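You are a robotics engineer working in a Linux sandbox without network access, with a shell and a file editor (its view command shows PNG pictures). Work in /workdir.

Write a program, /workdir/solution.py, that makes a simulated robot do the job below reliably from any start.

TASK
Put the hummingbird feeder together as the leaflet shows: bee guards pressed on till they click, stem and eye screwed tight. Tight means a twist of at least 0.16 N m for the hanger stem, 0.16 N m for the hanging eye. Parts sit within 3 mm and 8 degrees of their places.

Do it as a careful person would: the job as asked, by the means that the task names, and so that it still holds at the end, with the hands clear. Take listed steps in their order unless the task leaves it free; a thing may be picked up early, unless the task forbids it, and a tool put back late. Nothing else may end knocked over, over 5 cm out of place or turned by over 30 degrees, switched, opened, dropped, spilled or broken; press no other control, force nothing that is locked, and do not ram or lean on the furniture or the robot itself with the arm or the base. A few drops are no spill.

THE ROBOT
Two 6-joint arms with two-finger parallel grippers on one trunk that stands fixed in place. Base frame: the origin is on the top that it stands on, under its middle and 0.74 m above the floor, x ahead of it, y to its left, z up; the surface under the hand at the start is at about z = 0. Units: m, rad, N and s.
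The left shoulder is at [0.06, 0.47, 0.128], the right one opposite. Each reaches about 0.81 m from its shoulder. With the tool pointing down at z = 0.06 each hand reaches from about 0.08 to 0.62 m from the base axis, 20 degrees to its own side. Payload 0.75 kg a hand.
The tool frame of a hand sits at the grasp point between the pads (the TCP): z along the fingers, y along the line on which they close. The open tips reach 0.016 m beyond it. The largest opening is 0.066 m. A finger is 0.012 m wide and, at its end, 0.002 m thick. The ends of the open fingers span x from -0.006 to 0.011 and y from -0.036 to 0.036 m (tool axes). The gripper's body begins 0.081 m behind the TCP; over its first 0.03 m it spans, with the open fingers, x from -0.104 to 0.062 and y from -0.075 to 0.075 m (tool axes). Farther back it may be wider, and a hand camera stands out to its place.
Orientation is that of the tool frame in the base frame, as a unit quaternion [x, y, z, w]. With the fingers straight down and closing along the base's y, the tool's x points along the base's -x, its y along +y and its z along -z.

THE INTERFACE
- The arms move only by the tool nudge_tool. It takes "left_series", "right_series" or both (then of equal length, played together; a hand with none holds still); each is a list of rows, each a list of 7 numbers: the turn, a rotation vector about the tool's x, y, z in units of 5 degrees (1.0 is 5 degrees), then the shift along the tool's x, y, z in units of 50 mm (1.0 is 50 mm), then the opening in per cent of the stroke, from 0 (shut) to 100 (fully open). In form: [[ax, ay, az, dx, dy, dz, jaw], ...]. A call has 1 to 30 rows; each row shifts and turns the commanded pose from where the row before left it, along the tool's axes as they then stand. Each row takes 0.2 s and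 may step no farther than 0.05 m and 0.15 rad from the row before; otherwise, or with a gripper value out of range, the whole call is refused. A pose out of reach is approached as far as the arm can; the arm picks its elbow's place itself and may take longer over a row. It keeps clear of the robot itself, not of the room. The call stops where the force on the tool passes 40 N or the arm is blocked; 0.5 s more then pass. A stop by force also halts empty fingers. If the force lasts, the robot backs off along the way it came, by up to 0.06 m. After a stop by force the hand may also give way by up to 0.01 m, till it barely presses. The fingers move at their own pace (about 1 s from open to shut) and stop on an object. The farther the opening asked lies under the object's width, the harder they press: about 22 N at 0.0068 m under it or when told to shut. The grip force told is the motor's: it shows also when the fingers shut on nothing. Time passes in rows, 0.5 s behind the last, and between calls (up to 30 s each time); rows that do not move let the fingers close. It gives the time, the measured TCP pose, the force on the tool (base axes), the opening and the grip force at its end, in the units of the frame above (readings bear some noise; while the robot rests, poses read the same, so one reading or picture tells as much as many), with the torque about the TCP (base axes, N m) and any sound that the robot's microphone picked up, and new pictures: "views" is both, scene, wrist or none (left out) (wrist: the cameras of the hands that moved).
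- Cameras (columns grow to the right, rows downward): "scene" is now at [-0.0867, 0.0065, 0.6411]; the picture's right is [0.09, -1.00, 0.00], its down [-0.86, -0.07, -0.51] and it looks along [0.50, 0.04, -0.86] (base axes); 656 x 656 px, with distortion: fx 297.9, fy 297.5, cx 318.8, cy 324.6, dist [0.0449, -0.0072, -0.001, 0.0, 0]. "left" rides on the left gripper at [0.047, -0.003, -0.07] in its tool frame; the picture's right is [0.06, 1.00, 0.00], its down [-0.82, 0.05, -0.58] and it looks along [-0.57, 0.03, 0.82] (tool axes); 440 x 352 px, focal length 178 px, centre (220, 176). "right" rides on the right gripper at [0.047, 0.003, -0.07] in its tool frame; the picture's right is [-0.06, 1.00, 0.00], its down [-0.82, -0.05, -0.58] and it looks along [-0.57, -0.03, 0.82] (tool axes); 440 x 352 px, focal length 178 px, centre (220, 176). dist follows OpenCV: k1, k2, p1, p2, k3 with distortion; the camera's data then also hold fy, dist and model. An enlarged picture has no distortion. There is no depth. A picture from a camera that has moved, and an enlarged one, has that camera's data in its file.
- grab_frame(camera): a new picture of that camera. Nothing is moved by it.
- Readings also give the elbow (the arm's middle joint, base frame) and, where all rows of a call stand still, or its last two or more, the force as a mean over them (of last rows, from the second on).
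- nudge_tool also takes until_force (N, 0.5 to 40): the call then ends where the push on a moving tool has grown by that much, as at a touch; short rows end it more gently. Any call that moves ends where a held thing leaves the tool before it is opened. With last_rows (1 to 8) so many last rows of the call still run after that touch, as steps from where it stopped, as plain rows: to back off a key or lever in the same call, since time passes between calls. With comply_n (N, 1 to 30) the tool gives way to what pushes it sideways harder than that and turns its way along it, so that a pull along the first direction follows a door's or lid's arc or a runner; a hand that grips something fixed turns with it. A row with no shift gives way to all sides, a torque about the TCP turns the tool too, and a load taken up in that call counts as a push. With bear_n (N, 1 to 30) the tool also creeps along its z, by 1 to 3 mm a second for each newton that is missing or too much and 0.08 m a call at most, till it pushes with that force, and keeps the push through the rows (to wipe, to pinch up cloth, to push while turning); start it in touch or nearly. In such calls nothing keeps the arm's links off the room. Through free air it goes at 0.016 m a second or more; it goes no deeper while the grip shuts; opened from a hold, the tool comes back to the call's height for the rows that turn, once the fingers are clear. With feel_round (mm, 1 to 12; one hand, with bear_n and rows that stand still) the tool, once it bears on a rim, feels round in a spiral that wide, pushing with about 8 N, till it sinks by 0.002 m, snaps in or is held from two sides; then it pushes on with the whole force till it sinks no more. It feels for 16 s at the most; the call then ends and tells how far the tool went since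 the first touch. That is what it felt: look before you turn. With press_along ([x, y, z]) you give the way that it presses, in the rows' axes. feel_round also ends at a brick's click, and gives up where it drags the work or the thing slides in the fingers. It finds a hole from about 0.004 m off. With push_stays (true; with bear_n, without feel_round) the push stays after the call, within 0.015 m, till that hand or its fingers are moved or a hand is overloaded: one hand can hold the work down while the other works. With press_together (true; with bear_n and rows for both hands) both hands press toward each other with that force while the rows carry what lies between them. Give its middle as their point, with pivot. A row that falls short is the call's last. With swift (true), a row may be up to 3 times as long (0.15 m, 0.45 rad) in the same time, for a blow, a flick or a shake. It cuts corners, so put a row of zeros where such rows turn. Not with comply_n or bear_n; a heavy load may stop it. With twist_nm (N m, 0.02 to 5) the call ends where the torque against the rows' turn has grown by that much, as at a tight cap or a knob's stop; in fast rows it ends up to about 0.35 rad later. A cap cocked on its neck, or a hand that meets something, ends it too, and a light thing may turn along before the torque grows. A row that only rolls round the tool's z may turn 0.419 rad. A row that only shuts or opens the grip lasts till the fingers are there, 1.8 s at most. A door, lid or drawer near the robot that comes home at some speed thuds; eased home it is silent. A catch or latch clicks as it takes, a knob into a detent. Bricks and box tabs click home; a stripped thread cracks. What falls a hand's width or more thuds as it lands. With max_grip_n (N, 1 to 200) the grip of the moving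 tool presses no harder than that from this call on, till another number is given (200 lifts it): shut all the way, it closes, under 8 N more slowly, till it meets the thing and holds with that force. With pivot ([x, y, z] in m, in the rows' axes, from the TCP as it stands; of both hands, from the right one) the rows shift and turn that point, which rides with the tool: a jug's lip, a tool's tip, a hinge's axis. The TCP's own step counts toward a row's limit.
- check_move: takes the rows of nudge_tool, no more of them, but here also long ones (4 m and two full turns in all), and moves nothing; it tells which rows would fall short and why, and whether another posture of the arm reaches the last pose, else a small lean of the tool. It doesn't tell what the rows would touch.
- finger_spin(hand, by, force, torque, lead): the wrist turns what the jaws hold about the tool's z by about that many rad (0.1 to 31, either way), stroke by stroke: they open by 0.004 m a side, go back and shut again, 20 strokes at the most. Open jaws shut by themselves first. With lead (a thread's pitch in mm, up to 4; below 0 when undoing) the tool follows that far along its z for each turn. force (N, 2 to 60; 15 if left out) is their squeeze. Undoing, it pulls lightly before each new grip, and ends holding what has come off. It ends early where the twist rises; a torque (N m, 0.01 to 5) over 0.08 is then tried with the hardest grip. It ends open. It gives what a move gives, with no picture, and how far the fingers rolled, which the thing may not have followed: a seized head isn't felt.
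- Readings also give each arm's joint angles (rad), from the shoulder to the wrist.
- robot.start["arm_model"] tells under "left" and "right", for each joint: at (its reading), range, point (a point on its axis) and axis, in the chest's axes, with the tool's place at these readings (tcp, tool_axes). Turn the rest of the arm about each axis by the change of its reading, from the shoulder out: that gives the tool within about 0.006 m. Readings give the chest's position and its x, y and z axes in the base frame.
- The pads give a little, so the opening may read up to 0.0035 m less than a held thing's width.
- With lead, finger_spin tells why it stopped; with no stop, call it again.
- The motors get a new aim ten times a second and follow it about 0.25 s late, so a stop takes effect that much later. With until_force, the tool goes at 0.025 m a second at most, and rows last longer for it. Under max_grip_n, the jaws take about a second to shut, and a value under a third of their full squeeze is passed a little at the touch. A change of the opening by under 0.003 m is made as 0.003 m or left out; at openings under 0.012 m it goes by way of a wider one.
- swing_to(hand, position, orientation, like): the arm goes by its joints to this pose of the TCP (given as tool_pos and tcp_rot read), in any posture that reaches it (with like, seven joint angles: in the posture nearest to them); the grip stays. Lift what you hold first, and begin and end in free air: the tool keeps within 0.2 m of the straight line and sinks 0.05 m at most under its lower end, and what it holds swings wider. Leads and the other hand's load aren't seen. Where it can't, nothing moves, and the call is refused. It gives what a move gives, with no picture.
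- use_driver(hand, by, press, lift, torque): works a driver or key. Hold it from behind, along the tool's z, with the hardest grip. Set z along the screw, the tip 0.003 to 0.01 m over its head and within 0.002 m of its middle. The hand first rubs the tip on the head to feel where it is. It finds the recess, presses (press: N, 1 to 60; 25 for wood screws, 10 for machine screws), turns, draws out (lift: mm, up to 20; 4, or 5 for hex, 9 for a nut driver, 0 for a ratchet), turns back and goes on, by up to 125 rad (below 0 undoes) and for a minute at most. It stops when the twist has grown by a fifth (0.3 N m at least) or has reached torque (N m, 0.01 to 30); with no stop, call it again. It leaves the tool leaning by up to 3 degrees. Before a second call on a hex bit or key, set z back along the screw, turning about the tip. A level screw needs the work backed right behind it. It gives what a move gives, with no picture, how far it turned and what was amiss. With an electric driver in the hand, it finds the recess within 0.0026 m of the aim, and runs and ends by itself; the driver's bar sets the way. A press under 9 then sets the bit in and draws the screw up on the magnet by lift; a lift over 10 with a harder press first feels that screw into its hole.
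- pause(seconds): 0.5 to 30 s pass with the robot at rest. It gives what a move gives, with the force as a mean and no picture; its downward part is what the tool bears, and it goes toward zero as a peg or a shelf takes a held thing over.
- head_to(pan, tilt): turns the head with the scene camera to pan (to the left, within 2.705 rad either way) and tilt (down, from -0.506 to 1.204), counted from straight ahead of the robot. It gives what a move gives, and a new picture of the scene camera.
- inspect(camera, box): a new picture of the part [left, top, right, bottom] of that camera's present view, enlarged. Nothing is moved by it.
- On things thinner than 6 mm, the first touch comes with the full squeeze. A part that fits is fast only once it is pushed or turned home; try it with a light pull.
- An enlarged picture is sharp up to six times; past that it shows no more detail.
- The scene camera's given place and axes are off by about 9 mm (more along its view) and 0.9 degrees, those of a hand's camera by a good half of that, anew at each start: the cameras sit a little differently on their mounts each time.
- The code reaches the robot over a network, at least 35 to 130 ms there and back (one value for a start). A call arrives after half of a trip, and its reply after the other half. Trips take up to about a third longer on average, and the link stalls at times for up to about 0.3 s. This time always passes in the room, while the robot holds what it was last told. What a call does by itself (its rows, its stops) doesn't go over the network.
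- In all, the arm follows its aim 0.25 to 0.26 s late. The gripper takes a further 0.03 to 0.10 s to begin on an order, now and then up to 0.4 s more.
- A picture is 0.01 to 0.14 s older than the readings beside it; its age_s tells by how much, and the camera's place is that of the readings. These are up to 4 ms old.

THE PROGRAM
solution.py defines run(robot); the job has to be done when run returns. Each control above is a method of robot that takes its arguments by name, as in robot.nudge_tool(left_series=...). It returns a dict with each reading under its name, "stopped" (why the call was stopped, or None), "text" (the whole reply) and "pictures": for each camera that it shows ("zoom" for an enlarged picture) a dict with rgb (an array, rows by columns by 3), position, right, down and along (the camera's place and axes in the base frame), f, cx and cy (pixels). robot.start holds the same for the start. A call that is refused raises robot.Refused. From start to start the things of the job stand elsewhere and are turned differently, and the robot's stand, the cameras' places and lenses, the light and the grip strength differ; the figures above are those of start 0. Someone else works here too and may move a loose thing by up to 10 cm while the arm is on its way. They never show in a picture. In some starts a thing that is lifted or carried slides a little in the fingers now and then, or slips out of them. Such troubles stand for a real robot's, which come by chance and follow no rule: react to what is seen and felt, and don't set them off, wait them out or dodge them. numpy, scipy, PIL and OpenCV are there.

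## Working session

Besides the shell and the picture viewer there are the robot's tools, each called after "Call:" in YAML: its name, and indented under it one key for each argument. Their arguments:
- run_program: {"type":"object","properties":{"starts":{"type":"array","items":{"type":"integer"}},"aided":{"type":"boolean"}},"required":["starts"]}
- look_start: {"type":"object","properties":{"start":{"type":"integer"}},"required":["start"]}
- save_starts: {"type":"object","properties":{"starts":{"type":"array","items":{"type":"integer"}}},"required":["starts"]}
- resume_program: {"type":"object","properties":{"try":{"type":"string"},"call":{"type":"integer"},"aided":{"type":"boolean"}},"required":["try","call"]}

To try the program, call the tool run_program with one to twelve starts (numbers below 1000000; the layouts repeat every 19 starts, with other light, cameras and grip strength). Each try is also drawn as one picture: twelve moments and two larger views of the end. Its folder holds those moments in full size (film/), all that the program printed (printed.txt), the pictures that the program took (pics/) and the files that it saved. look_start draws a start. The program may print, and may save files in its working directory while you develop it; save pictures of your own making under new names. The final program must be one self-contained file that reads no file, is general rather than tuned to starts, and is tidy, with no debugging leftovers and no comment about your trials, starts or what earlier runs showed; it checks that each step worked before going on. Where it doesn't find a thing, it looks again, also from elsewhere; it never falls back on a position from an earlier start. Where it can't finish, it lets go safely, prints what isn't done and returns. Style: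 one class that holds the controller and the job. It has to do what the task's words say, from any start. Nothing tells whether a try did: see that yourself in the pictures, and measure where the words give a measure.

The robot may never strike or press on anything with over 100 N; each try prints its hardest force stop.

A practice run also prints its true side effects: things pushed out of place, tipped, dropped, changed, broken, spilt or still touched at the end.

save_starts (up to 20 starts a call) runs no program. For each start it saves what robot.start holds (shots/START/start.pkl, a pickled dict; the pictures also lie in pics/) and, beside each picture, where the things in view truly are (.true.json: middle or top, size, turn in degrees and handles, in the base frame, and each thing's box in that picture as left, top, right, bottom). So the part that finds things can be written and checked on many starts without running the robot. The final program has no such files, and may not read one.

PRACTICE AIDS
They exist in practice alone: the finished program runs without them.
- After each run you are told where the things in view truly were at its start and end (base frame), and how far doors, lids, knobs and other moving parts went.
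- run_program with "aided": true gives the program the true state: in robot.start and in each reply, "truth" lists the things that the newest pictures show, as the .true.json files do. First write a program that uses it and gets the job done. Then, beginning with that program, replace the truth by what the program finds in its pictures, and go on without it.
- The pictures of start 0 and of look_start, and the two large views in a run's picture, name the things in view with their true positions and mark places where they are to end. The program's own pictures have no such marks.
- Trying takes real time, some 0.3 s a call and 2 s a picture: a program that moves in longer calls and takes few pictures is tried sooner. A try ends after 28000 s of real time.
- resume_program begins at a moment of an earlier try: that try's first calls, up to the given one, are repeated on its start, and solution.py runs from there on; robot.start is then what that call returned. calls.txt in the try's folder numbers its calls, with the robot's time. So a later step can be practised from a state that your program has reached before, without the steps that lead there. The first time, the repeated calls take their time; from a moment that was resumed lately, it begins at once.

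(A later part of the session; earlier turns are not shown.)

```bash
cd /workdir && cat src/b_vision.py
```

```text
# ---------------------------------------------------------------- pictures

def view_of(picture, camera):
    """A picture without distortion, taken by this camera."""
    image, f = picture["rgb"], picture["f"]
    centre = np.array([picture["cx"], picture["cy"]]) - 0.5
    if picture.get("dist") is not None:
        lens = np.array([[f, 0, centre[0]], [0, picture["fy"], centre[1]], [0, 0, 1]])
        plain = np.array([[f, 0, centre[0]], [0, f, centre[1]], [0, 0, 1]])
        image = cv2.undistort(image, lens, np.array(picture["dist"], float), None, plain)
    return Record(image=cv2.GaussianBlur(image.astype(np.float32), (0, 0), 0.7), f=f, centre=centre,
                  size=np.array(image.shape[1::-1]), camera=camera, colours={})


def camera_pose(picture):
    T = shift(picture["position"])
    axes = np.c_[picture["right"], picture["down"], picture["along"]]
    T[:3, :3] = Rotation.from_matrix(axes).as_matrix()
    return T


def project(view, points):
    return points[..., :2] / np.maximum(points[..., 2:], 5 * MM) * view.f + view.centre


def cast(view, T, pixels, height):
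    """Where the rays through these pixels of a camera at T meet a level plane."""
    flat = (pixels - view.centre) / view.f
    rays = np.concatenate([flat, np.ones_like(flat[..., :1])], -1) @ T[:3, :3].T
    return T[:3, 3] + rays * (height - T[2, 3]) / np.minimum(rays[..., 2:], -0.01)


def sample(view, pixels):
    return cv2.remap(view.image, pixels.astype(np.float32), None, cv2.INTER_CUBIC,
                     borderMode=cv2.BORDER_REPLICATE)


def likeness(rgb, colour):
    """From 0 to 1, how well pixels fit a part's colour."""
    if colour == "warm":
        return np.maximum(likeness(rgb, "red"), likeness(rgb, "gold"))
    r, g, b = rgb[..., 0], rgb[..., 1], rgb[..., 2]
    top = np.maximum(np.maximum(r, g), np.maximum(b, 0)) + 10
    if colour == "red":
        score = np.minimum((r - np.maximum(g, b)) / top - 0.25, 0.25 - (g - b) / top) / 0.06
    elif colour == "gold":
        score = np.minimum((np.minimum(r, g) - b) / top - 0.14, 0.45 - (r - g) / top) / 0.04
    else:
        score = np.minimum((np.minimum(np.minimum(r, g), b) / top - 0.8) / 0.03, (top - 120) / 15)
    return 1 / (1 + np.exp(-np.clip(score, -20, 20)))


def colour_map(view, colour):
    if colour not in view.colours:
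        view.colours[colour] = likeness(view.image, colour)
    return view.colours[colour]


def paint(image, corners, value=1):
    """Fills the convex hull of some pixel places."""
    hull = cv2.convexHull(np.round(np.clip(corners, -4000, 4000) * 8).astype(np.int32))
    cv2.fillConvexPoly(image, hull, value, shift=3)


def silhouette(view, shape, T, mask):
    """Adds a shape at T (camera frame) to a mask."""
    points = carry(T, shape.points)
    pixels = project(view, points)
    for piece in shape.pieces:
        if points[piece, 2].min() > 5 * MM:
            paint(mask, pixels[piece])
    return mask


def grown(mask, radius):
    return cv2.dilate(mask, cv2.getStructuringElement(cv2.MORPH_ELLIPSE, (2 * radius + 1,) * 2))


def outline(view, shape, T, hidden):
    """The visible outline of a shape: its points on the shape, pixels, normals and weights."""
    points = carry(T, shape.points)
    pixels = project(view, points).astype(np.float32)
    own = np.zeros(2 * view.size[::-1], np.uint8)
    a, b = [np.zeros(0, int)], [np.zeros(0, int)]
    for piece in shape.pieces:
        if points[piece, 2].min() > 10 * MM:
            hull = cv2.convexHull(pixels[piece], returnPoints=False)[:, 0] + piece.start
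            paint(own, pixels[hull] * 2 + 0.5)
            a.append(hull)
            b.append(np.roll(hull, -1))
    a, b = np.concatenate(a), np.concatenate(b)
    run = pixels[b] - pixels[a]
    length = np.linalg.norm(run, axis=1) + 1e-9
    begins = np.r_[0, np.cumsum(length)]
    along = np.arange(0, begins[-1], 2.0)
    k = np.searchsorted(begins, along, "right") - 1
    a, b, share = a[k], b[k], ((along - begins[k]) / length[k])[:, None]
    at = pixels[a] + run[k] * share
    normal = run[k][:, ::-1] * [1, -1] / length[k, None]
    keep = ((at > 4) & (at < view.size - 5)).all(1)
    for distance in (1.2, 3):
        u, v = np.clip(np.round((at + normal * distance) * 2 + 0.5), 0, 2 * view.size - 1).astype(int).T
        keep &= (own[v, u] == 0) & (hidden[v // 2, u // 2] == 0)
    share = share * points[a, 2:] / (share * points[a, 2:] + (1 - share) * points[b, 2:])
    on_shape = shape.points[a] * (1 - share) + shape.points[b] * share
    return on_shape[keep], at[keep], normal[keep], shape.trust[a][keep]


def find_edges(view, at, normal, colour, reach):
    """How far along each normal the part's colour ends, and where such an edge was found."""
    offsets = np.arange(-reach - 3, reach + 3.01, 0.5)
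    rgb = sample(view, at[:, None] + normal[:, None] * offsets[:, None])
    slope = np.linalg.norm(rgb[:, 7:-5] - rgb[:, 5:-7], axis=2)
    like = likeness(rgb, colour)
    inside = np.maximum(like[:, 2:-10], like[:, :-12])
    outside = np.minimum(like[:, 10:-2], like[:, 12:])
    score = slope * inside * (1 - outside) * np.exp(-0.5 * (offsets[6:-6] / reach) ** 2)
    score = score[:, 1:-1] * (slope[:, 1:-1] >= np.maximum(slope[:, :-2], slope[:, 2:]))
    i, k = np.arange(len(at)), score.argmax(1)
    before, peak, after = slope[i, k], slope[i, k + 1], slope[i, k + 2]
    fine = 0.25 * (before - after) / np.minimum(before - 2 * peak + after, -1e-6)
    return offsets[k + 7] + fine, score[i, k] > 4


def fit_outline(view, shape, start, expected, doubt, hidden):
    """Fits a shape's outline to a picture.  Gives the pose (camera frame), the share of the outline
    that was found, and the information matrix and vector about the twist from the expected pose."""
    scale = view.f / carry(start, shape.middle[None])[0, 2]
    prior = np.zeros((7, 7))
    prior[:6, :6] = np.linalg.inv(doubt)
    prior[6, 6] = 1 / (0.2 + 0.04 * MM * scale) ** 2  # a seventh unknown: edges that all lie too far out
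    T, swell = start, 0.0
    for reach in (3 + MM * scale, 2.5 + 0.4 * MM * scale, 3, 2):
        on_shape, at, normal, trust = outline(view, shape, T, hidden)
        total = len(at)
        if total < 10:
            return None
        offset, found = find_edges(view, at, normal, shape.colour, reach)
        on_shape, normal, trust = on_shape[found], normal[found], trust[found]
        edge = at[found] + normal * offset[found, None]
        for _ in range(3):
            points = carry(T, on_shape)
            error = ((project(view, points) - edge) * normal).sum(1) + swell
            slope = np.c_[normal, -(normal * points[:, :2]).sum(1) / points[:, 2]]
            slope = (slope * view.f / points[:, 2:]) @ T[:3, :3]
            J = np.c_[slope, np.cross(on_shape, slope), np.ones(len(error))]
            weight = 1.3 * trust / (1 + (error / (0.4 * reach)) ** 2) ** 2
            H, now = J.T @ (J * weight[:, None]), np.r_[gap(expected, T), swell]
            pull = H @ now - J.T @ (weight * error)
            change = np.linalg.solve(H + prior, pull) - now
            T, swell = T @ step(change[:6]), swell + change[6]
    link = H[:6, 6] / (H[6, 6] + prior[6, 6])
    return Record(T=T, total=total, share=(abs(error) < 0.8 + 0.15 * MM * scale).sum() / total,
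                  H=H[:6, :6] - np.outer(link, H[6, :6]), pull=pull[:6] - link * pull[6])


def match_silhouette(view, shape, poses, window, hidden):
    """The best score and pose among these poses (camera frame), shifted by up to window pixels."""
    evidence = np.where(hidden, 0, 2 * colour_map(view, shape.colour) - 1).astype(np.float32)
    square = np.ones((7, 7), np.uint8)
    best = -1.0, poses[0]
    for T in poses:
        pixels = project(view, carry(T, shape.points))
        low, high = np.maximum(pixels.min(0), 0), np.minimum(pixels.max(0), view.size)
        if (high - low).min() < 3:
            continue
        cell = max(1, (high - low).max() / (160 if shape.radius > 0.06 else 56))
        corner, margin = low - 4 * cell, int(np.ceil(window / cell))
        size = np.ceil((high - low) / cell + 8).astype(int)
        mask = np.zeros(size[::-1], np.uint8)
        for piece in shape.pieces:
            paint(mask, (pixels[piece] - corner) / cell)
        inner, outer = mask - 0.8 * cv2.erode(mask, square), cv2.dilate(mask, square) - mask
        template = (inner / max(inner.sum(), 1) - outer / max(outer.sum(), 1)) / 2
        area = cv2.warpAffine(evidence, np.c_[np.eye(2) * cell, corner - margin * cell],
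                              tuple(size + 2 * margin), flags=cv2.INTER_LINEAR | cv2.WARP_INVERSE_MAP)
        _, score, _, at = cv2.minMaxLoc(cv2.matchTemplate(area, template.astype(np.float32), cv2.TM_CCORR))
        if score > best[0]:
            depth = carry(T, shape.middle[None])[0, 2]
            best = score, shift(np.r_[(np.array(at) - margin) * cell * depth / view.f, 0]) @ T
    return best


# ---------------------------------------------------------------- the map of the table

CELL = 2.5 * MM
MAP_CORNER = np.array([-0.3, -0.9])
MAP_PLACES = np.stack(np.meshgrid(MAP_CORNER[0] + CELL * np.arange(480),
                                  MAP_CORNER[1] + CELL * np.arange(720)), -1)


def look_up(chart, points):
    cells = ((points[..., :2] - MAP_CORNER) / CELL + 0.5).astype(int)
    return chart[np.clip(cells[..., 1], 0, chart.shape[0] - 1), np.clip(cells[..., 0], 0, chart.shape[1] - 1)]


def robot_heights():
    """The camera's pole and the bases of the arms."""
    heights = np.zeros(MAP_PLACES.shape[:2], np.float32)
    for radius, height in ((0.054, 0.015), (0.04, 0.05), (0.024, 1.0)):
        heights[apart(MAP_PLACES, (0, 0)) < radius] = height
    for shoulder in SHOULDERS.values():
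        offset = MAP_PLACES - shoulder[:2]
        heights[(offset[..., 0] < 0) & (abs(offset[..., 1]) < 0.06)] = 0.09
        for radius, height in ((0.108, 0.025), (0.075, 0.08), (0.06, 0.19)):
            heights = np.maximum(heights, np.float32(height) * (apart(MAP_PLACES, shoulder) < radius))
    return heights


def backdrop_heights(view, T):
    """The leaflet, which leans back, and whatever else ends the free table at its far side."""
    places = np.concatenate([MAP_PLACES, np.zeros_like(MAP_PLACES[..., :1])], -1)
    rgb = sample(view, project(view, carry(inverse(T), places)))
    hue = rgb / (rgb.sum(-1, keepdims=True) + 1)
    x, y = MAP_PLACES[..., 0], MAP_PLACES[..., 1]
    table = np.median(hue[(x > 0.08) & (x < 0.4) & (abs(y) < 0.35)], 0) - 1 / 3
    other = ((hue - 1 / 3) @ table < 0.4 * table @ table) & (x > 0.3) & (abs(y) < 0.62)
    other = cv2.morphologyEx(other.astype(np.uint8), cv2.MORPH_OPEN, np.ones((9, 9), np.uint8))
    other[:, -1] = 1
    labels = cv2.connectedComponents(other)[1]
    front = x[0, (labels == labels[0, -1]).argmax(1)].astype(np.float32)
    front = cv2.erode(front[:, None], np.ones((13, 1), np.uint8))
    return np.where(x > front, np.minimum(0.02 + 4.5 * (x - front), 0.3), 0).astype(np.float32)
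```

```bash
cd /workdir && sed -n 1,300p src/c_class.py
```

```text
# ---------------------------------------------------------------- the controller and the job

SLACK = np.r_[[0.25 * MM] * 3, [0.1 * DEG] * 3]  # what the model of an arm leaves unexplained
FIT_ERROR = np.r_[[0.08 * MM] * 3, [0.15 * DEG] * 3]  # what no fit of an outline gets below
WORK_PLACE = np.array([0.26, 0, 0])  # from here both arms reach all round the feeder
WORK_ROOM = 0.13
SLIDE = np.r_[[0.7 * MM] * 3, [1.2 * DEG] * 3]  # how far a part may creep in the fingers
TILTS = (0, 12, -12, 24, -24, 36, -36, 46, -46)
STAND_UP_TILTS = (34, 38, 30)
ROLLS = np.linspace(-2.75, 2.75, 56)
SEATED_TWIST, TIGHT_TWIST = 0.07, 0.23
TRIES = 6


class Feeder:
    """Finds the parts, drives both arms and builds the feeder."""

    def __init__(self, robot):
        self.robot = robot
        self.P = np.zeros((0, 0))
        self.head = self.node(None, np.eye(4), np.zeros(6))
        self.scene = self.camera("scene", self.head, np.eye(4), 10 * MM, 0.9 * DEG)
        self.arms = [self.new_arm(side) for side in SHOULDERS]
        self.parts = [self.node(None, np.eye(4), np.zeros(6), kind=kind, shape=SHAPES[kind],
                                known=False, fitted=False, secure=False, bearer=None, seat=None)
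                      for kind, spec in KINDS.items() for _ in range(spec.count)]
        self.dish, self.cover = self.parts[:2]
        self.fixed_heights = robot_heights()
        self.reply, self.sounds = robot.start, []
        self.setbacks, self.dice = 0, np.random.default_rng(0)

    # ------------------------------------------------------------ the filter

    def allot(self, sigma):
        """Adds unknowns with these standard deviations to the filter."""
        size = len(self.P)
        self.P = np.pad(self.P, (0, len(sigma)))
        self.P[size:, size:] = np.diag(np.square(sigma))
        return slice(size, len(self.P))

    def node(self, parent, T, sigma, **more):
        """A frame whose pose on its parent is estimated."""
        return Record(parent=parent, T=T, columns=self.allot(sigma), side=None, **more)

    def camera(self, name, parent, T, off_place, off_axes):
        picture = self.robot.start["pictures"][name]
        lens = view_of(picture, None)
        return self.node(parent, T, [off_place] * 3 + [off_axes] * 3, name=name,
                         f=lens.f, centre=lens.centre, size=lens.size)

    def new_arm(self, side):
        read = self.read_tool(side, self.robot.start)
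        q = backward(side, read)
        arm = Record(side=side, q=q, aim=q, bias=np.zeros(6), base=np.zeros(3),
                     opening=STROKE, width=self.robot.start[side + "_width"], parked=False,
                     mount=inverse(read) @ camera_pose(self.robot.start["pictures"][side]),
                     columns=self.allot([0.012] * 3 + [0.05] * 3 + [0.012, 0.008, 0.006]))
        arm.tool = self.node(arm, np.eye(4), SLACK)
        arm.camera = self.camera(side, arm.tool, arm.mount, 5 * MM, 0.5 * DEG)
        return arm

    def pose(self, node):
        if node is None:
            return np.eye(4)
        if node.side:
            return shift(node.base) @ forward(node.side, node.q + node.bias)
        return self.pose(node.parent) @ node.T

    def place(self, part):
        return carry(self.pose(part), part.shape.middle[None])[0]

    def sensitivity(self, node):
        """How each unknown moves a frame, as twists in the base frame."""
        if node is not None and not node.side:
            G = self.sensitivity(node.parent)
            G[:, node.columns] += adjoint(self.pose(node))
            return G
        G = np.zeros((6, len(self.P)))
        if node is not None:
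            frames = links(node.side, node.q + node.bias)
            joints = [adjoint(shift(node.base) @ T)[:, 3 + axis] for T, axis in zip(frames, JOINT_AXES)]
            G[:, node.columns] = np.c_[np.transpose(joints), np.eye(6, 3)]
        return G

    def relation(self, node, other):
        """A frame's pose as seen from another, and how each unknown changes it."""
        T = self.pose(node)
        return (inverse(self.pose(other)) @ T,
                adjoint(inverse(T)) @ (self.sensitivity(node) - self.sensitivity(other)))

    def absorb(self, J, H, pull, floor):
        """Takes in a measurement of the twist J x, unless it is too surprising."""
        soften = np.linalg.inv(np.eye(6) + H @ np.diag(floor ** 2))
        H, pull, cross = soften @ H, soften @ pull, self.P @ J.T
        blend = np.linalg.inv(np.eye(6) + H @ J @ cross)
        change = cross @ blend @ pull
        if (blend @ pull) @ (J @ change) > 36:
            return False
        self.P -= cross @ blend @ H @ cross.T
        self.P = (self.P + self.P.T) / 2 + np.diag((0.01 * change) ** 2)
        for arm in self.arms:
            arm.bias, arm.base = arm.bias + change[arm.columns][:6], arm.base + change[arm.columns][6:]
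        for node in self.nodes():
            node.T = node.T @ step(change[node.columns])
        return True

    def nodes(self):
        return [self.scene] + [n for arm in self.arms for n in (arm.tool, arm.camera)] + self.parts

    def loosen(self, node, sigma):
        """Allows for a shift and turn of about this size, along the base axes."""
        self.P[node.columns, node.columns] += spread(self.pose(node), sigma)

    def assume(self, part, parent, T, sigma):
        """Forgets what was known of a part and puts it at T on a parent."""
        part.parent, part.T, part.known = parent, T, True
        self.P[part.columns], self.P[:, part.columns] = 0, 0
        self.loosen(part, sigma)

    def attach(self, part, parent):
        """From now on the part moves with this parent."""
        A = np.eye(len(self.P))
        part.T, A[part.columns] = self.relation(part, parent)
        part.parent, self.P = parent, A @ self.P @ A.T

    # ------------------------------------------------------------ looking

    def picture(self, camera, middle=None, extent=0.0):
        """A picture, or an enlarged one of this many pixels round a pixel."""
        if middle is None or extent > 0.9 * camera.size[1]:
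            picture = self.robot.grab_frame(camera=camera.name)["pictures"][camera.name]
        else:
            half = camera.size / 2 * max(extent / camera.size[1], 1 / 6)
            middle = np.clip(middle, half, camera.size - half)
            box = [int(edge) for edge in np.r_[middle - half, middle + half]]
            picture = self.robot.inspect(camera=camera.name, box=box)["pictures"]["zoom"]
        for arm in self.arms:
            if camera is arm.camera:
                arm.q = backward(arm.side, camera_pose(picture) @ inverse(arm.mount))
        return view_of(picture, camera)

    def close_up(self, camera, *parts, margin=12 * MM):
        """An enlarged picture that just holds these parts."""
        points = np.concatenate([carry(self.relation(part, camera)[0], part.shape.points) for part in parts])
        pixels = project(camera, points)
        low, high = pixels.min(0), pixels.max(0)
        extent = (high - low).max() + 2 * margin * camera.f / points[:, 2].mean()
        return self.picture(camera, (low + high) / 2, extent)

    def hidden(self, view, part):
        """The pixels in which the arms or higher parts may hide a part."""
        mask = np.zeros(view.size[::-1], np.uint8)
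        to_camera, level = inverse(self.pose(view.camera)), self.place(part)[2]
        for other in self.parts:
            if other.known and other is not part and other is not part.parent and self.place(other)[2] > level:
                silhouette(view, other.shape, to_camera @ self.pose(other), mask)
        for arm in self.arms:
            pieces = [np.concatenate(pair) for finger in fingers(arm.width) for pair in zip(finger, finger[1:])]
            if view.camera is self.scene:
                forearm = inverse(self.pose(arm.tool)) @ links(arm.side, arm.q)[2]
                pieces += GRIPPER_PIECES + [carry(forearm, FOREARM_BODY)]
            for piece in pieces:
                points = carry(to_camera @ self.pose(arm.tool), piece)
                if points[:, 2].min() > 5 * MM:
                    paint(mask, project(view, points))
        return grown(mask, int(2 + 0.5 * MM * view.f / self.relation(part, view.camera)[0][2, 3].clip(0.07)))

    def observe(self, view, part, window=None, variants=(np.eye(4),)):
        """Looks for a part where it is expected.  True: found, and the filter has learnt from it;
        False: it isn't there; None: the picture doesn't show enough of that place."""
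        expected, J = self.relation(part, view.camera)
        middle = carry(expected, part.shape.middle[None])[0]
        if middle[2] < 0.03:
            return None
        hidden = self.hidden(view, part)
        if len(outline(view, part.shape, expected, hidden)[0]) < 14:
            return None
        scale = view.f / middle[2]
        floor = FIT_ERROR + np.r_[[0.1 / scale] * 3, [0.1 / scale / part.shape.radius] * 3]
        doubt = J @ self.P @ J.T + np.diag(floor ** 2)
        if window is None:
            across = (expected[:3, :3] @ adjoint(shift(-part.shape.middle))[:3])
            across = np.c_[np.eye(2), -middle[:2] / middle[2]] @ across
            window = 3.2 * np.sqrt(np.linalg.eigvalsh(across @ doubt @ across.T)[-1])
        start = expected
        if window * scale > 2 + 0.5 * MM * scale or len(variants) > 1:
            start = match_silhouette(view, part.shape, expected @ np.array(variants), window * scale, hidden)[1]
        fit = fit_outline(view, part.shape, start, expected, doubt, hidden)
        return bool(fit and fit.share > 0.5 and self.absorb(J, fit.H, fit.pull, floor))

    def in_sight(self, camera, poses, places):
        """Which places a hand camera at these poses shows clear of the open fingers."""
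        points = carry(inverse(poses), places)
        u, v = np.moveaxis(project(camera, points) / camera.size, -1, 0)
        return ((points[..., 2] > 0.06) & (points[..., 2] < 0.35) & (abs(u - 0.5) < 0.45) & (v > 0.06)
                & ((v < 0.38) | (abs(u - 0.5) < 0.11) & (v < 0.8)))

    def bulk(self, part):
        return SHAPES["bowl"] if part is self.dish else SHAPES[part.kind]

    def loose_parts(self):
        return [part for part in self.parts if part.known and part.parent is None]

    def look_around(self, arm):
        """Corrects the arm's model by the parts that its camera shows, the loneliest part first."""
        parts = self.loose_parts()
        places = np.array([self.place(part) for part in parts])
        seen = self.in_sight(arm.camera, self.pose(arm.camera), places)

        def loneliness(k):
            return min([apart(places[k], places[j]) for j, other in enumerate(parts)
                        if j != k and other.shape.colour == parts[k].shape.colour] + [1])

        order = [parts[k] for k in sorted(np.flatnonzero(seen), key=loneliness, reverse=True)]
        view = self.picture(arm.camera)
        before = self.P.copy(), arm.bias, arm.base, [node.T for node in self.nodes()]
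        for first in range(min(3, len(order))):
            results = [self.observe(view, part) for part in order[first:] + order[:first]]
            if results.count(True) >= 2 * results.count(False):
                return
            self.P, arm.bias, arm.base = before[0].copy(), before[1], before[2]
            for node, T in zip(self.nodes(), before[3]):
                node.T = T

    def calibrate(self, arm):
        """Shows the hand camera a few groups of parts, each time with another turn of the wrist."""
        self.take_turn(arm)
        chart = self.chart()
        spots = MAP_PLACES[::16, ::16].reshape(-1, 2)
        spots = spots[(abs(apart(spots, SHOULDERS[arm.side]) - 0.38) < 0.12) & (spots[:, 0] > 0.15)]
        bearings = heading(spots - SHOULDERS[arm.side][:2])
        for yaw, tilt in ((0, 0), (70, -20), (140, 0), (-60, 20), (-130, -15)):
            poses = (shift(np.c_[spots, np.full(len(spots), 0.14)]) @ turn(Z, bearings + yaw * DEG)
                     @ DOWN @ turn(Y, tilt * DEG))
            parts = self.loose_parts()
            seen = self.in_sight(arm.camera, poses @ arm.camera.T, np.array([self.place(p) for p in parts]))
            cost = 3 * apart(spots, self.pose(arm.tool)[:3, 3]) - 2 * np.sqrt(seen.sum(1))
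            best = self.cheapest(arm, poses, cost, STROKE, chart, roomy=True)
            if best is not None:
                self.travel(arm, poses[best], chart)
                self.look_around(arm)

    # ------------------------------------------------------------ finding the parts

    def turn_head(self, pan, tilt):
        picture = self.robot.head_to(pan=pan, tilt=tilt)["pictures"]["scene"]
        self.head.T = camera_pose(picture)
        return view_of(picture, self.scene)

    def strange_blobs(self, view, colour):
        """The blobs of a colour over the free table that no known part accounts for."""
        T = self.pose(self.scene)
        explained = np.zeros(view.size[::-1], np.uint8)
        for part in self.parts:
            if part.known and part.shape.colour in (colour, "warm"):
                shape = SHAPES["bowl"] if colour == "white" and part is self.dish else part.shape
                silhouette(view, shape, inverse(T) @ self.pose(part), explained)
        scale = view.f / T[2, 3]
        mask = (colour_map(view, colour) > 0.5) & (grown(explained, int(1 + 2 * MM * scale)) == 0)
        _, _, stats, middles = cv2.connectedComponentsWithStats(grown(mask.astype(np.uint8), int(1.5 * MM * scale)))
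        for (left, top, wide, high, area), middle in zip(stats[1:], middles[1:]):
            place = cast(view, T, middle, 0.01)
            if (area > 15 * (MM * scale) ** 2 and look_up(self.fixed_heights, place) == 0
                    and -0.07 < place[0] < 0.8 and abs(place[1]) < 0.65):
                whole = min(left, top) > 0 and (np.array([left + wide, top + high]) < view.size).all()
                yield middle, max(wide, high) * (inverse(T) @ np.r_[place, 1])[2] / view.f, whole

    def identify(self, view, colour, middle, extent):
        """Takes a blob for the missing part whose silhouette fits it best, if one does."""
        T, choices = self.pose(self.scene), []
        nothing = np.zeros(view.size[::-1], np.uint8)
        for kind, spec in KINDS.items():
            shape = SHAPES[kind]
            if shape.colour.replace("warm", "red") != colour or not 0.7 < extent / shape.radius < 3.6:
                continue
            place = cast(view, T, middle, 0.01) * [1, 1, 0]
            poses = []
            for tilt in spec.leans:
                period = 360 if tilt else spec.period
                yaws = np.arange(0, period or 1, 4 if kind == "cover" else 12) * DEG
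                poses.append(resting(kind, place, yaws, tilt * DEG))
            poses = np.concatenate(poses)
            window = (4 * MM + min(0.5 * shape.radius, 0.02)) * view.f / np.linalg.norm(T[:3, 3] - place)
            score, pose = match_silhouette(view, shape, inverse(T) @ poses, window, nothing)
            pose = T @ pose
            best = poses[np.abs(poses[:, :3, :3] - pose[:3, :3]).sum((1, 2)).argmin()]
            pixel = project(view, carry(inverse(T), pose[None, :3, 3]))[0]
            choices.append((score, kind, shift(cast(view, T, pixel, best[2, 3]) - best[:3, 3]) @ best))
        if choices:
            score, kind, pose = max(choices, key=lambda choice: choice[0])
            part = next((p for p in self.parts if p.kind == kind and not p.known), None)
            if part and score > 0.5:
                self.assume(part, None, pose, self.on_table(part, pose, 0.1, 10 * DEG))
                part.known = bool(self.observe(view, part, window=0))

    def on_table(self, part, T, slide, twist):
        """The errors of a part that rests on the table."""
        return [slide, slide, 0.1 * MM, 0, 0, twist if KINDS[part.kind].period or lean(T) > 0.3 else 0]
```

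```bash
cd /workdir && sed -n 301,560p src/c_class.py
```

```text
    def survey(self):
        """Looks over the table, with the arms out of the way, until all parts are known."""
        for arm in self.arms:
            self.park(arm)
        for pan, tilt in ((0, 1.05), (0.35, 0.9), (-0.35, 0.9)):
            view = self.turn_head(pan, tilt)
            if not pan and not self.dish.known:
                self.fixed_heights = np.maximum(robot_heights(), backdrop_heights(view, self.pose(self.scene)))
            for part in self.loose_parts():
                mask = silhouette(view, part.shape, self.relation(part, self.scene)[0], np.zeros(view.size[::-1], np.uint8))
                part.known = mask.any() and colour_map(view, part.shape.colour)[mask > 0].mean() > 0.25
            for colour in ("red", "gold", "white"):
                done = []
                while not all(part.known for part in self.parts):
                    todo = [middle for middle, _, _ in self.strange_blobs(view, colour)
                            if all(apart(middle, other) > 20 for other in done)]
                    if not todo:
                        break
                    done.append(todo[0])
                    near = self.picture(self.scene, todo[0], 165)
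                    for shade in ("red", "gold", "white"):
                        for middle, extent, whole in self.strange_blobs(near, shade):
                            if whole:
                                self.identify(near, shade, middle, extent)
            if all(part.known for part in self.parts):
                return
        raise RuntimeError("not found: " + ", ".join(part.kind for part in self.parts if not part.known))

    # ------------------------------------------------------------ moving

    @staticmethod
    def read_tool(side, reply):
        T = shift(reply[side + "_tool_pos"])
        T[:3, :3] = Rotation.from_quat(reply[side + "_tcp_rot"]).as_matrix()
        return T

    def take_readings(self, reply):
        for arm in self.arms:
            q = backward(arm.side, self.read_tool(arm.side, reply))
            keep, columns = np.exp(-abs(q - arm.q).max() / 0.3), arm.tool.columns
            arm.tool.T = step(keep * gap(np.eye(4), arm.tool.T))
            self.P[columns] *= keep
            self.P[:, columns] *= keep
            self.P[columns, columns] += (1 - keep ** 2) * np.diag(SLACK ** 2)
            arm.q, arm.width = q, reply[arm.side + "_width"]
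        self.sounds += str(reply.get("heard", "")).replace(",", " ").split()
        return reply

    def joints(self, arm, T):
        """The joint readings at which the tool truly stands at T."""
        return backward(arm.side, shift(-arm.base) @ T @ inverse(arm.tool.T)) - arm.bias

    def aim_for(self, arm, q, sense=0, force=0.0):
        """Where to aim the joints so that, coming in this sense, they stop at q and press down so hard."""
        lever, held = levers(arm.side, q), self.load(arm)
        force -= KINDS[held.kind].weight if held else 0
        return (q + np.array([1, np.linalg.norm(lever[0])]) @ (SAG + sense * FRICTION)
                - force * lever[:, 2] * [0, 1, 1, 0, 0, 0] / STIFFNESS)

    def take_command(self, arm):
        """Makes the arm's command known, by giving it one that keeps the arm where it is."""
        arm.aim = self.aim_for(arm, arm.q)
        T = forward(arm.side, arm.aim)
        self.take_readings(self.robot.swing_to(hand=arm.side, position=T[:3, 3].tolist(),
                                               orientation=Rotation.from_matrix(T[:3, :3]).as_quat().tolist()))

    def send(self, arm, aims, **options):
        """Commands these joint angles, one row each unless the step is too long.
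        False if the twist that the options name has stopped the tool."""
        path = [arm.aim]
        for aim in aims:
            twist, change = gap(*forward(arm.side, np.array([path[-1], aim]))), aim - path[-1]
            angle = max(np.linalg.norm(twist[3:]), abs(change).max())
            count = int(max(np.linalg.norm(twist[:3]) / 0.047, angle / (0.14 if change[:5].any() else 0.41))) + 1
            path += list(np.linspace(path[-1], aim, count + 1)[1:])
        for first in range(0, len(path) - 1, 30):
            poses = forward(arm.side, np.array(path[first:first + 31]))
            steps = gap(poses[:-1], poses[1:]).round(9)
            rows = np.c_[steps[:, 3:] / (5 * DEG), steps[:, :3] / 0.05, np.full(len(steps), min(arm.opening / STROKE, 1) * 100)]
            self.reply = self.take_readings(self.robot.nudge_tool(**{arm.side + "_series": rows.tolist()}, **options))
            stopped, short, held = self.reply["stopped"], "out of reach" in self.reply["text"], self.load(arm)
            arm.aim = arm.q if stopped else path[first + len(rows)]
            if held and (arm.width < 2 * MM or "left the tool" in str(stopped)):
                self.lose(held)
            if stopped and "twist_nm" in options and "torque" in stopped:
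                return False
            if short:
                self.take_command(arm)
            require(not stopped and not short, stopped or "a pose is out of reach")
        return True

    def lose(self, part):
        self.attach(part, part.bearer if part.fitted else None)
        part.known = part.fitted
        raise RuntimeError(f"the {part.kind} has slipped out of the fingers")

    def follow(self, arm, goals):
        """Goes through these joint readings, one row each, aiming past them by what sag and friction take."""
        aims, reached, sense = [], arm.q, np.zeros(6)
        for goal in goals:
            moves = abs(goal - reached) > 0.0012
            sense, reached = np.where(moves, np.sign(goal - reached), sense), np.where(moves, goal, reached)
            aims.append(self.aim_for(arm, goal, sense))
        self.send(arm, aims + aims[-1:])

    def drive(self, arm, path, pace):
        """Follows a path of joint readings, starting and ending gently."""
        path = np.vstack([arm.q, path])
        poses = forward(arm.side, path)
        steps = gap(poses[:-1], poses[1:])
        length = np.maximum(np.linalg.norm(steps[:, :3], axis=1) / 0.04, np.linalg.norm(steps[:, 3:], axis=1) / 0.125)
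        length = np.r_[0, np.cumsum(length + 1e-9)] / pace
        speeds = [0.3]
        while sum(speeds) < length[-1]:
            ramp = 0.3 + 0.35 * np.arange(len(speeds) + 1)
            speeds = np.minimum(np.minimum(ramp, ramp[::-1]), 1)
        times = np.cumsum(speeds) / sum(speeds) * length[-1]
        self.follow(arm, np.transpose([np.interp(times, length, column) for column in path.T]))

    def glide(self, arm, T, pace=1.0):
        """Moves the tool to T in a straight line."""
        here = self.pose(arm.tool)
        twist = gap(here, T)
        self.drive(arm, self.joints(arm, np.array([here @ step(twist * k / 6) for k in range(1, 7)])), pace)

    def settle(self, arm, T, sideways, upward):
        """Moves the tool to T and corrects until it reads within these distances of it.  The last
        millimetres are left to shoulder and wrist; a joint that sticks is urged on harder."""
        urge = np.zeros(6)
        for _ in range(5):
            off, before = (T - self.pose(arm.tool))[:3, 3], arm.q
            if np.hypot(*off[:2]) < sideways and abs(off[2]) < upward:
                break
            if np.hypot(*off[:2]) > 4 * MM or abs(off[2]) > 8 * MM:
                self.glide(arm, T, pace=0.5)
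            else:
                change = self.fine_move(arm, off, [upward, sideways, sideways])
                self.follow(arm, [arm.q + change + urge * np.sign(change)])
                urge = np.where(abs(arm.q - before) < 0.4 * abs(change), urge + 0.003, 0)

    def fine_move(self, arm, offset, tolerances):
        """The turns of shoulder and wrist that shift the tool, less those too small to be worth it."""
        lever = levers(arm.side, arm.q)[[1, 3, 4]]
        change = np.linalg.solve(lever.T, offset)
        change *= abs(change) * np.linalg.norm(lever, axis=1) > 0.6 * np.array(tolerances)
        return np.r_[0, change[0], 0, change[1:], 0]

    def push(self, arm, force):
        """Presses straight down with about this force."""
        aim = self.aim_for(arm, arm.q, np.array([0, 1, 1, 0, 0, 0]), force)
        self.send(arm, np.linspace(arm.aim, aim, int(abs(aim - arm.aim).max() / 0.02) + 2)[1:])

    def set_jaw(self, arm, opening):
        arm.opening = opening
        self.send(arm, [arm.aim])

    def load(self, arm):
        return next((part for part in self.parts if part.known and part.parent is arm.tool), None)

    def chart(self, *ignored):
        """The heights of all that stands on the table, with three sizes of margin."""
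        pieces = []
        for part in self.parts:
            if part.known and not any(part is other for other in ignored + tuple(map(self.load, self.arms))):
                for shape in (SHAPES["dish"], SHAPES["bowl"]) if part is self.dish else (part.shape,):
                    points = carry(self.pose(part), shape.points)
                    pieces += [points[piece] for piece in shape.pieces]
        heights = np.zeros_like(self.fixed_heights)
        for piece in sorted(pieces, key=lambda points: points[:, 2].max()):
            paint(heights, (piece[:, :2] - MAP_CORNER) / CELL, float(piece[:, 2].max()))
        heights = np.maximum(heights, self.fixed_heights)
        return Record(tight=grown(heights, 1) + 0.5 * MM, wide=grown(heights, 4) + 6 * MM,
                      roomy=grown(heights, 8) + 14 * MM)

    def is_clear(self, arm, q, opening, chart, roomy=False):
        """Whether the arm touches nothing at these joint readings; roomy: with room for travel."""
        frames = shift(arm.base) @ np.array(links(arm.side, q + arm.bias))
        tips, held = fingers(min(opening, STROKE)).reshape(-1, 3), self.load(arm)
        if held and roomy:
            tips = np.r_[tips, carry(held.T, self.bulk(held).points[::5])]
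        body = (frames[-1] @ rise(-0.1))[..., :3, 3]
        clear = reachable(arm.side, q) & (apart(body, SHOULDERS[arm.side]) > 0.185)
        for T, points, heights in ((frames[-1], tips, chart.roomy if roomy else chart.tight),
                                   (frames[-1], GRIPPER_BODY, chart.wide), (frames[2], FOREARM_BODY, chart.wide)):
            points = carry(T, points)
            clear &= (points[..., 2] > look_up(heights, points)).all(-1)
        return clear

    def cheapest(self, arm, poses, cost, opening, chart, roomy=False, lift=0.0):
        """The cheapest of these tool poses that the arm can take, and leave by lifting."""
        q = self.joints(arm, np.array([poses, rise(lift / 2) @ poses, rise(lift) @ poses]))
        order = np.flatnonzero(reachable(arm.side, q).all(0) & np.isfinite(cost))
        order = order[np.argsort(cost[order], kind="stable")]
        for first in range(0, len(order), 24):
            batch = order[first:first + 24]
            clear = self.is_clear(arm, q[:, batch], opening, chart, roomy).all(0)
            if clear.any():
                return batch[clear.argmax()]
        return None

    def effort(self, arm, poses):
        """About how many seconds the arm needs to get to these tool poses; after setbacks with
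        a share of chance, so that other ways get tried."""
        seconds = abs((self.joints(arm, poses) - arm.q) * [2.5, 2.5, 2, 1.7, 1.7, 1.7]).max(-1)
        return seconds + 4 * max(self.setbacks - 1, 0) * self.dice.random(len(poses))

    def travel(self, arm, T, chart):
        """Goes to a tool pose by the joints, over and round what is in the way."""
        here, shoulder = self.pose(arm.tool), np.array(SHOULDERS[arm.side])

        def detours(pose):
            inward = np.r_[shoulder[:2] - pose[:2, 3], 0] / apart(shoulder, pose[:3, 3])
            offsets = [inward * pull + [ahead, 0, up] for up in (0, 0.03, 0.06, 0.1, 0.15)
                       for pull, ahead in ((0, 0), (0.06, 0), (0.14, 0), (0, 0.1), (0, -0.08))]
            return self.joints(arm, shift(offsets) @ pose)

        def between(a, b):
            return np.linspace(a, b, int(abs((b - a) * [1, 1, 1, 0.5, 0.5, 0.3]).max() / 0.025) + 2)

        def is_free(a, b):
            path = between(a, b)
            away = np.minimum(*(np.linalg.norm(forward(arm.side, path)[:, :3, 3] - forward(arm.side, end)[:3, 3], axis=1)
                                for end in (arm.q, goal)))
            opening = max(arm.width, arm.opening)
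            return (self.is_clear(arm, path[away > 0.015], opening, chart, True).all()
                    and self.is_clear(arm, path[away > 0.004], opening, chart).all())

        goal = self.joints(arm, T)
        outs = [q for q in detours(here) if is_free(arm.q, q)]
        ins = [q for q in detours(T) if is_free(q, goal)]
        ways = sorted(((a, b) for a in outs for b in ins), key=lambda way: np.linalg.norm(
            np.diff([arm.q, *way, goal], axis=0), axis=1).sum())
        for a, b in ways:
            if is_free(a, b):
                arm.parked = False
                path = np.vstack([between(arm.q, a), between(a, b), between(b, goal)])
                return self.drive(arm, path, pace=0.8 if self.load(arm) else 1.0)
        raise RuntimeError("there is no free way")

    def park(self, arm):
        """Brings an arm out of the other's way and out of the scene camera's view."""
        if not arm.parked:
            home = shift([0.28, SHOULDERS[arm.side][1], 0.25]) @ DOWN
            self.travel(arm, home, self.chart())
            arm.parked = True

    def take_turn(self, arm):
        for other in self.arms:
            if other is not arm:
                self.park(other)
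```

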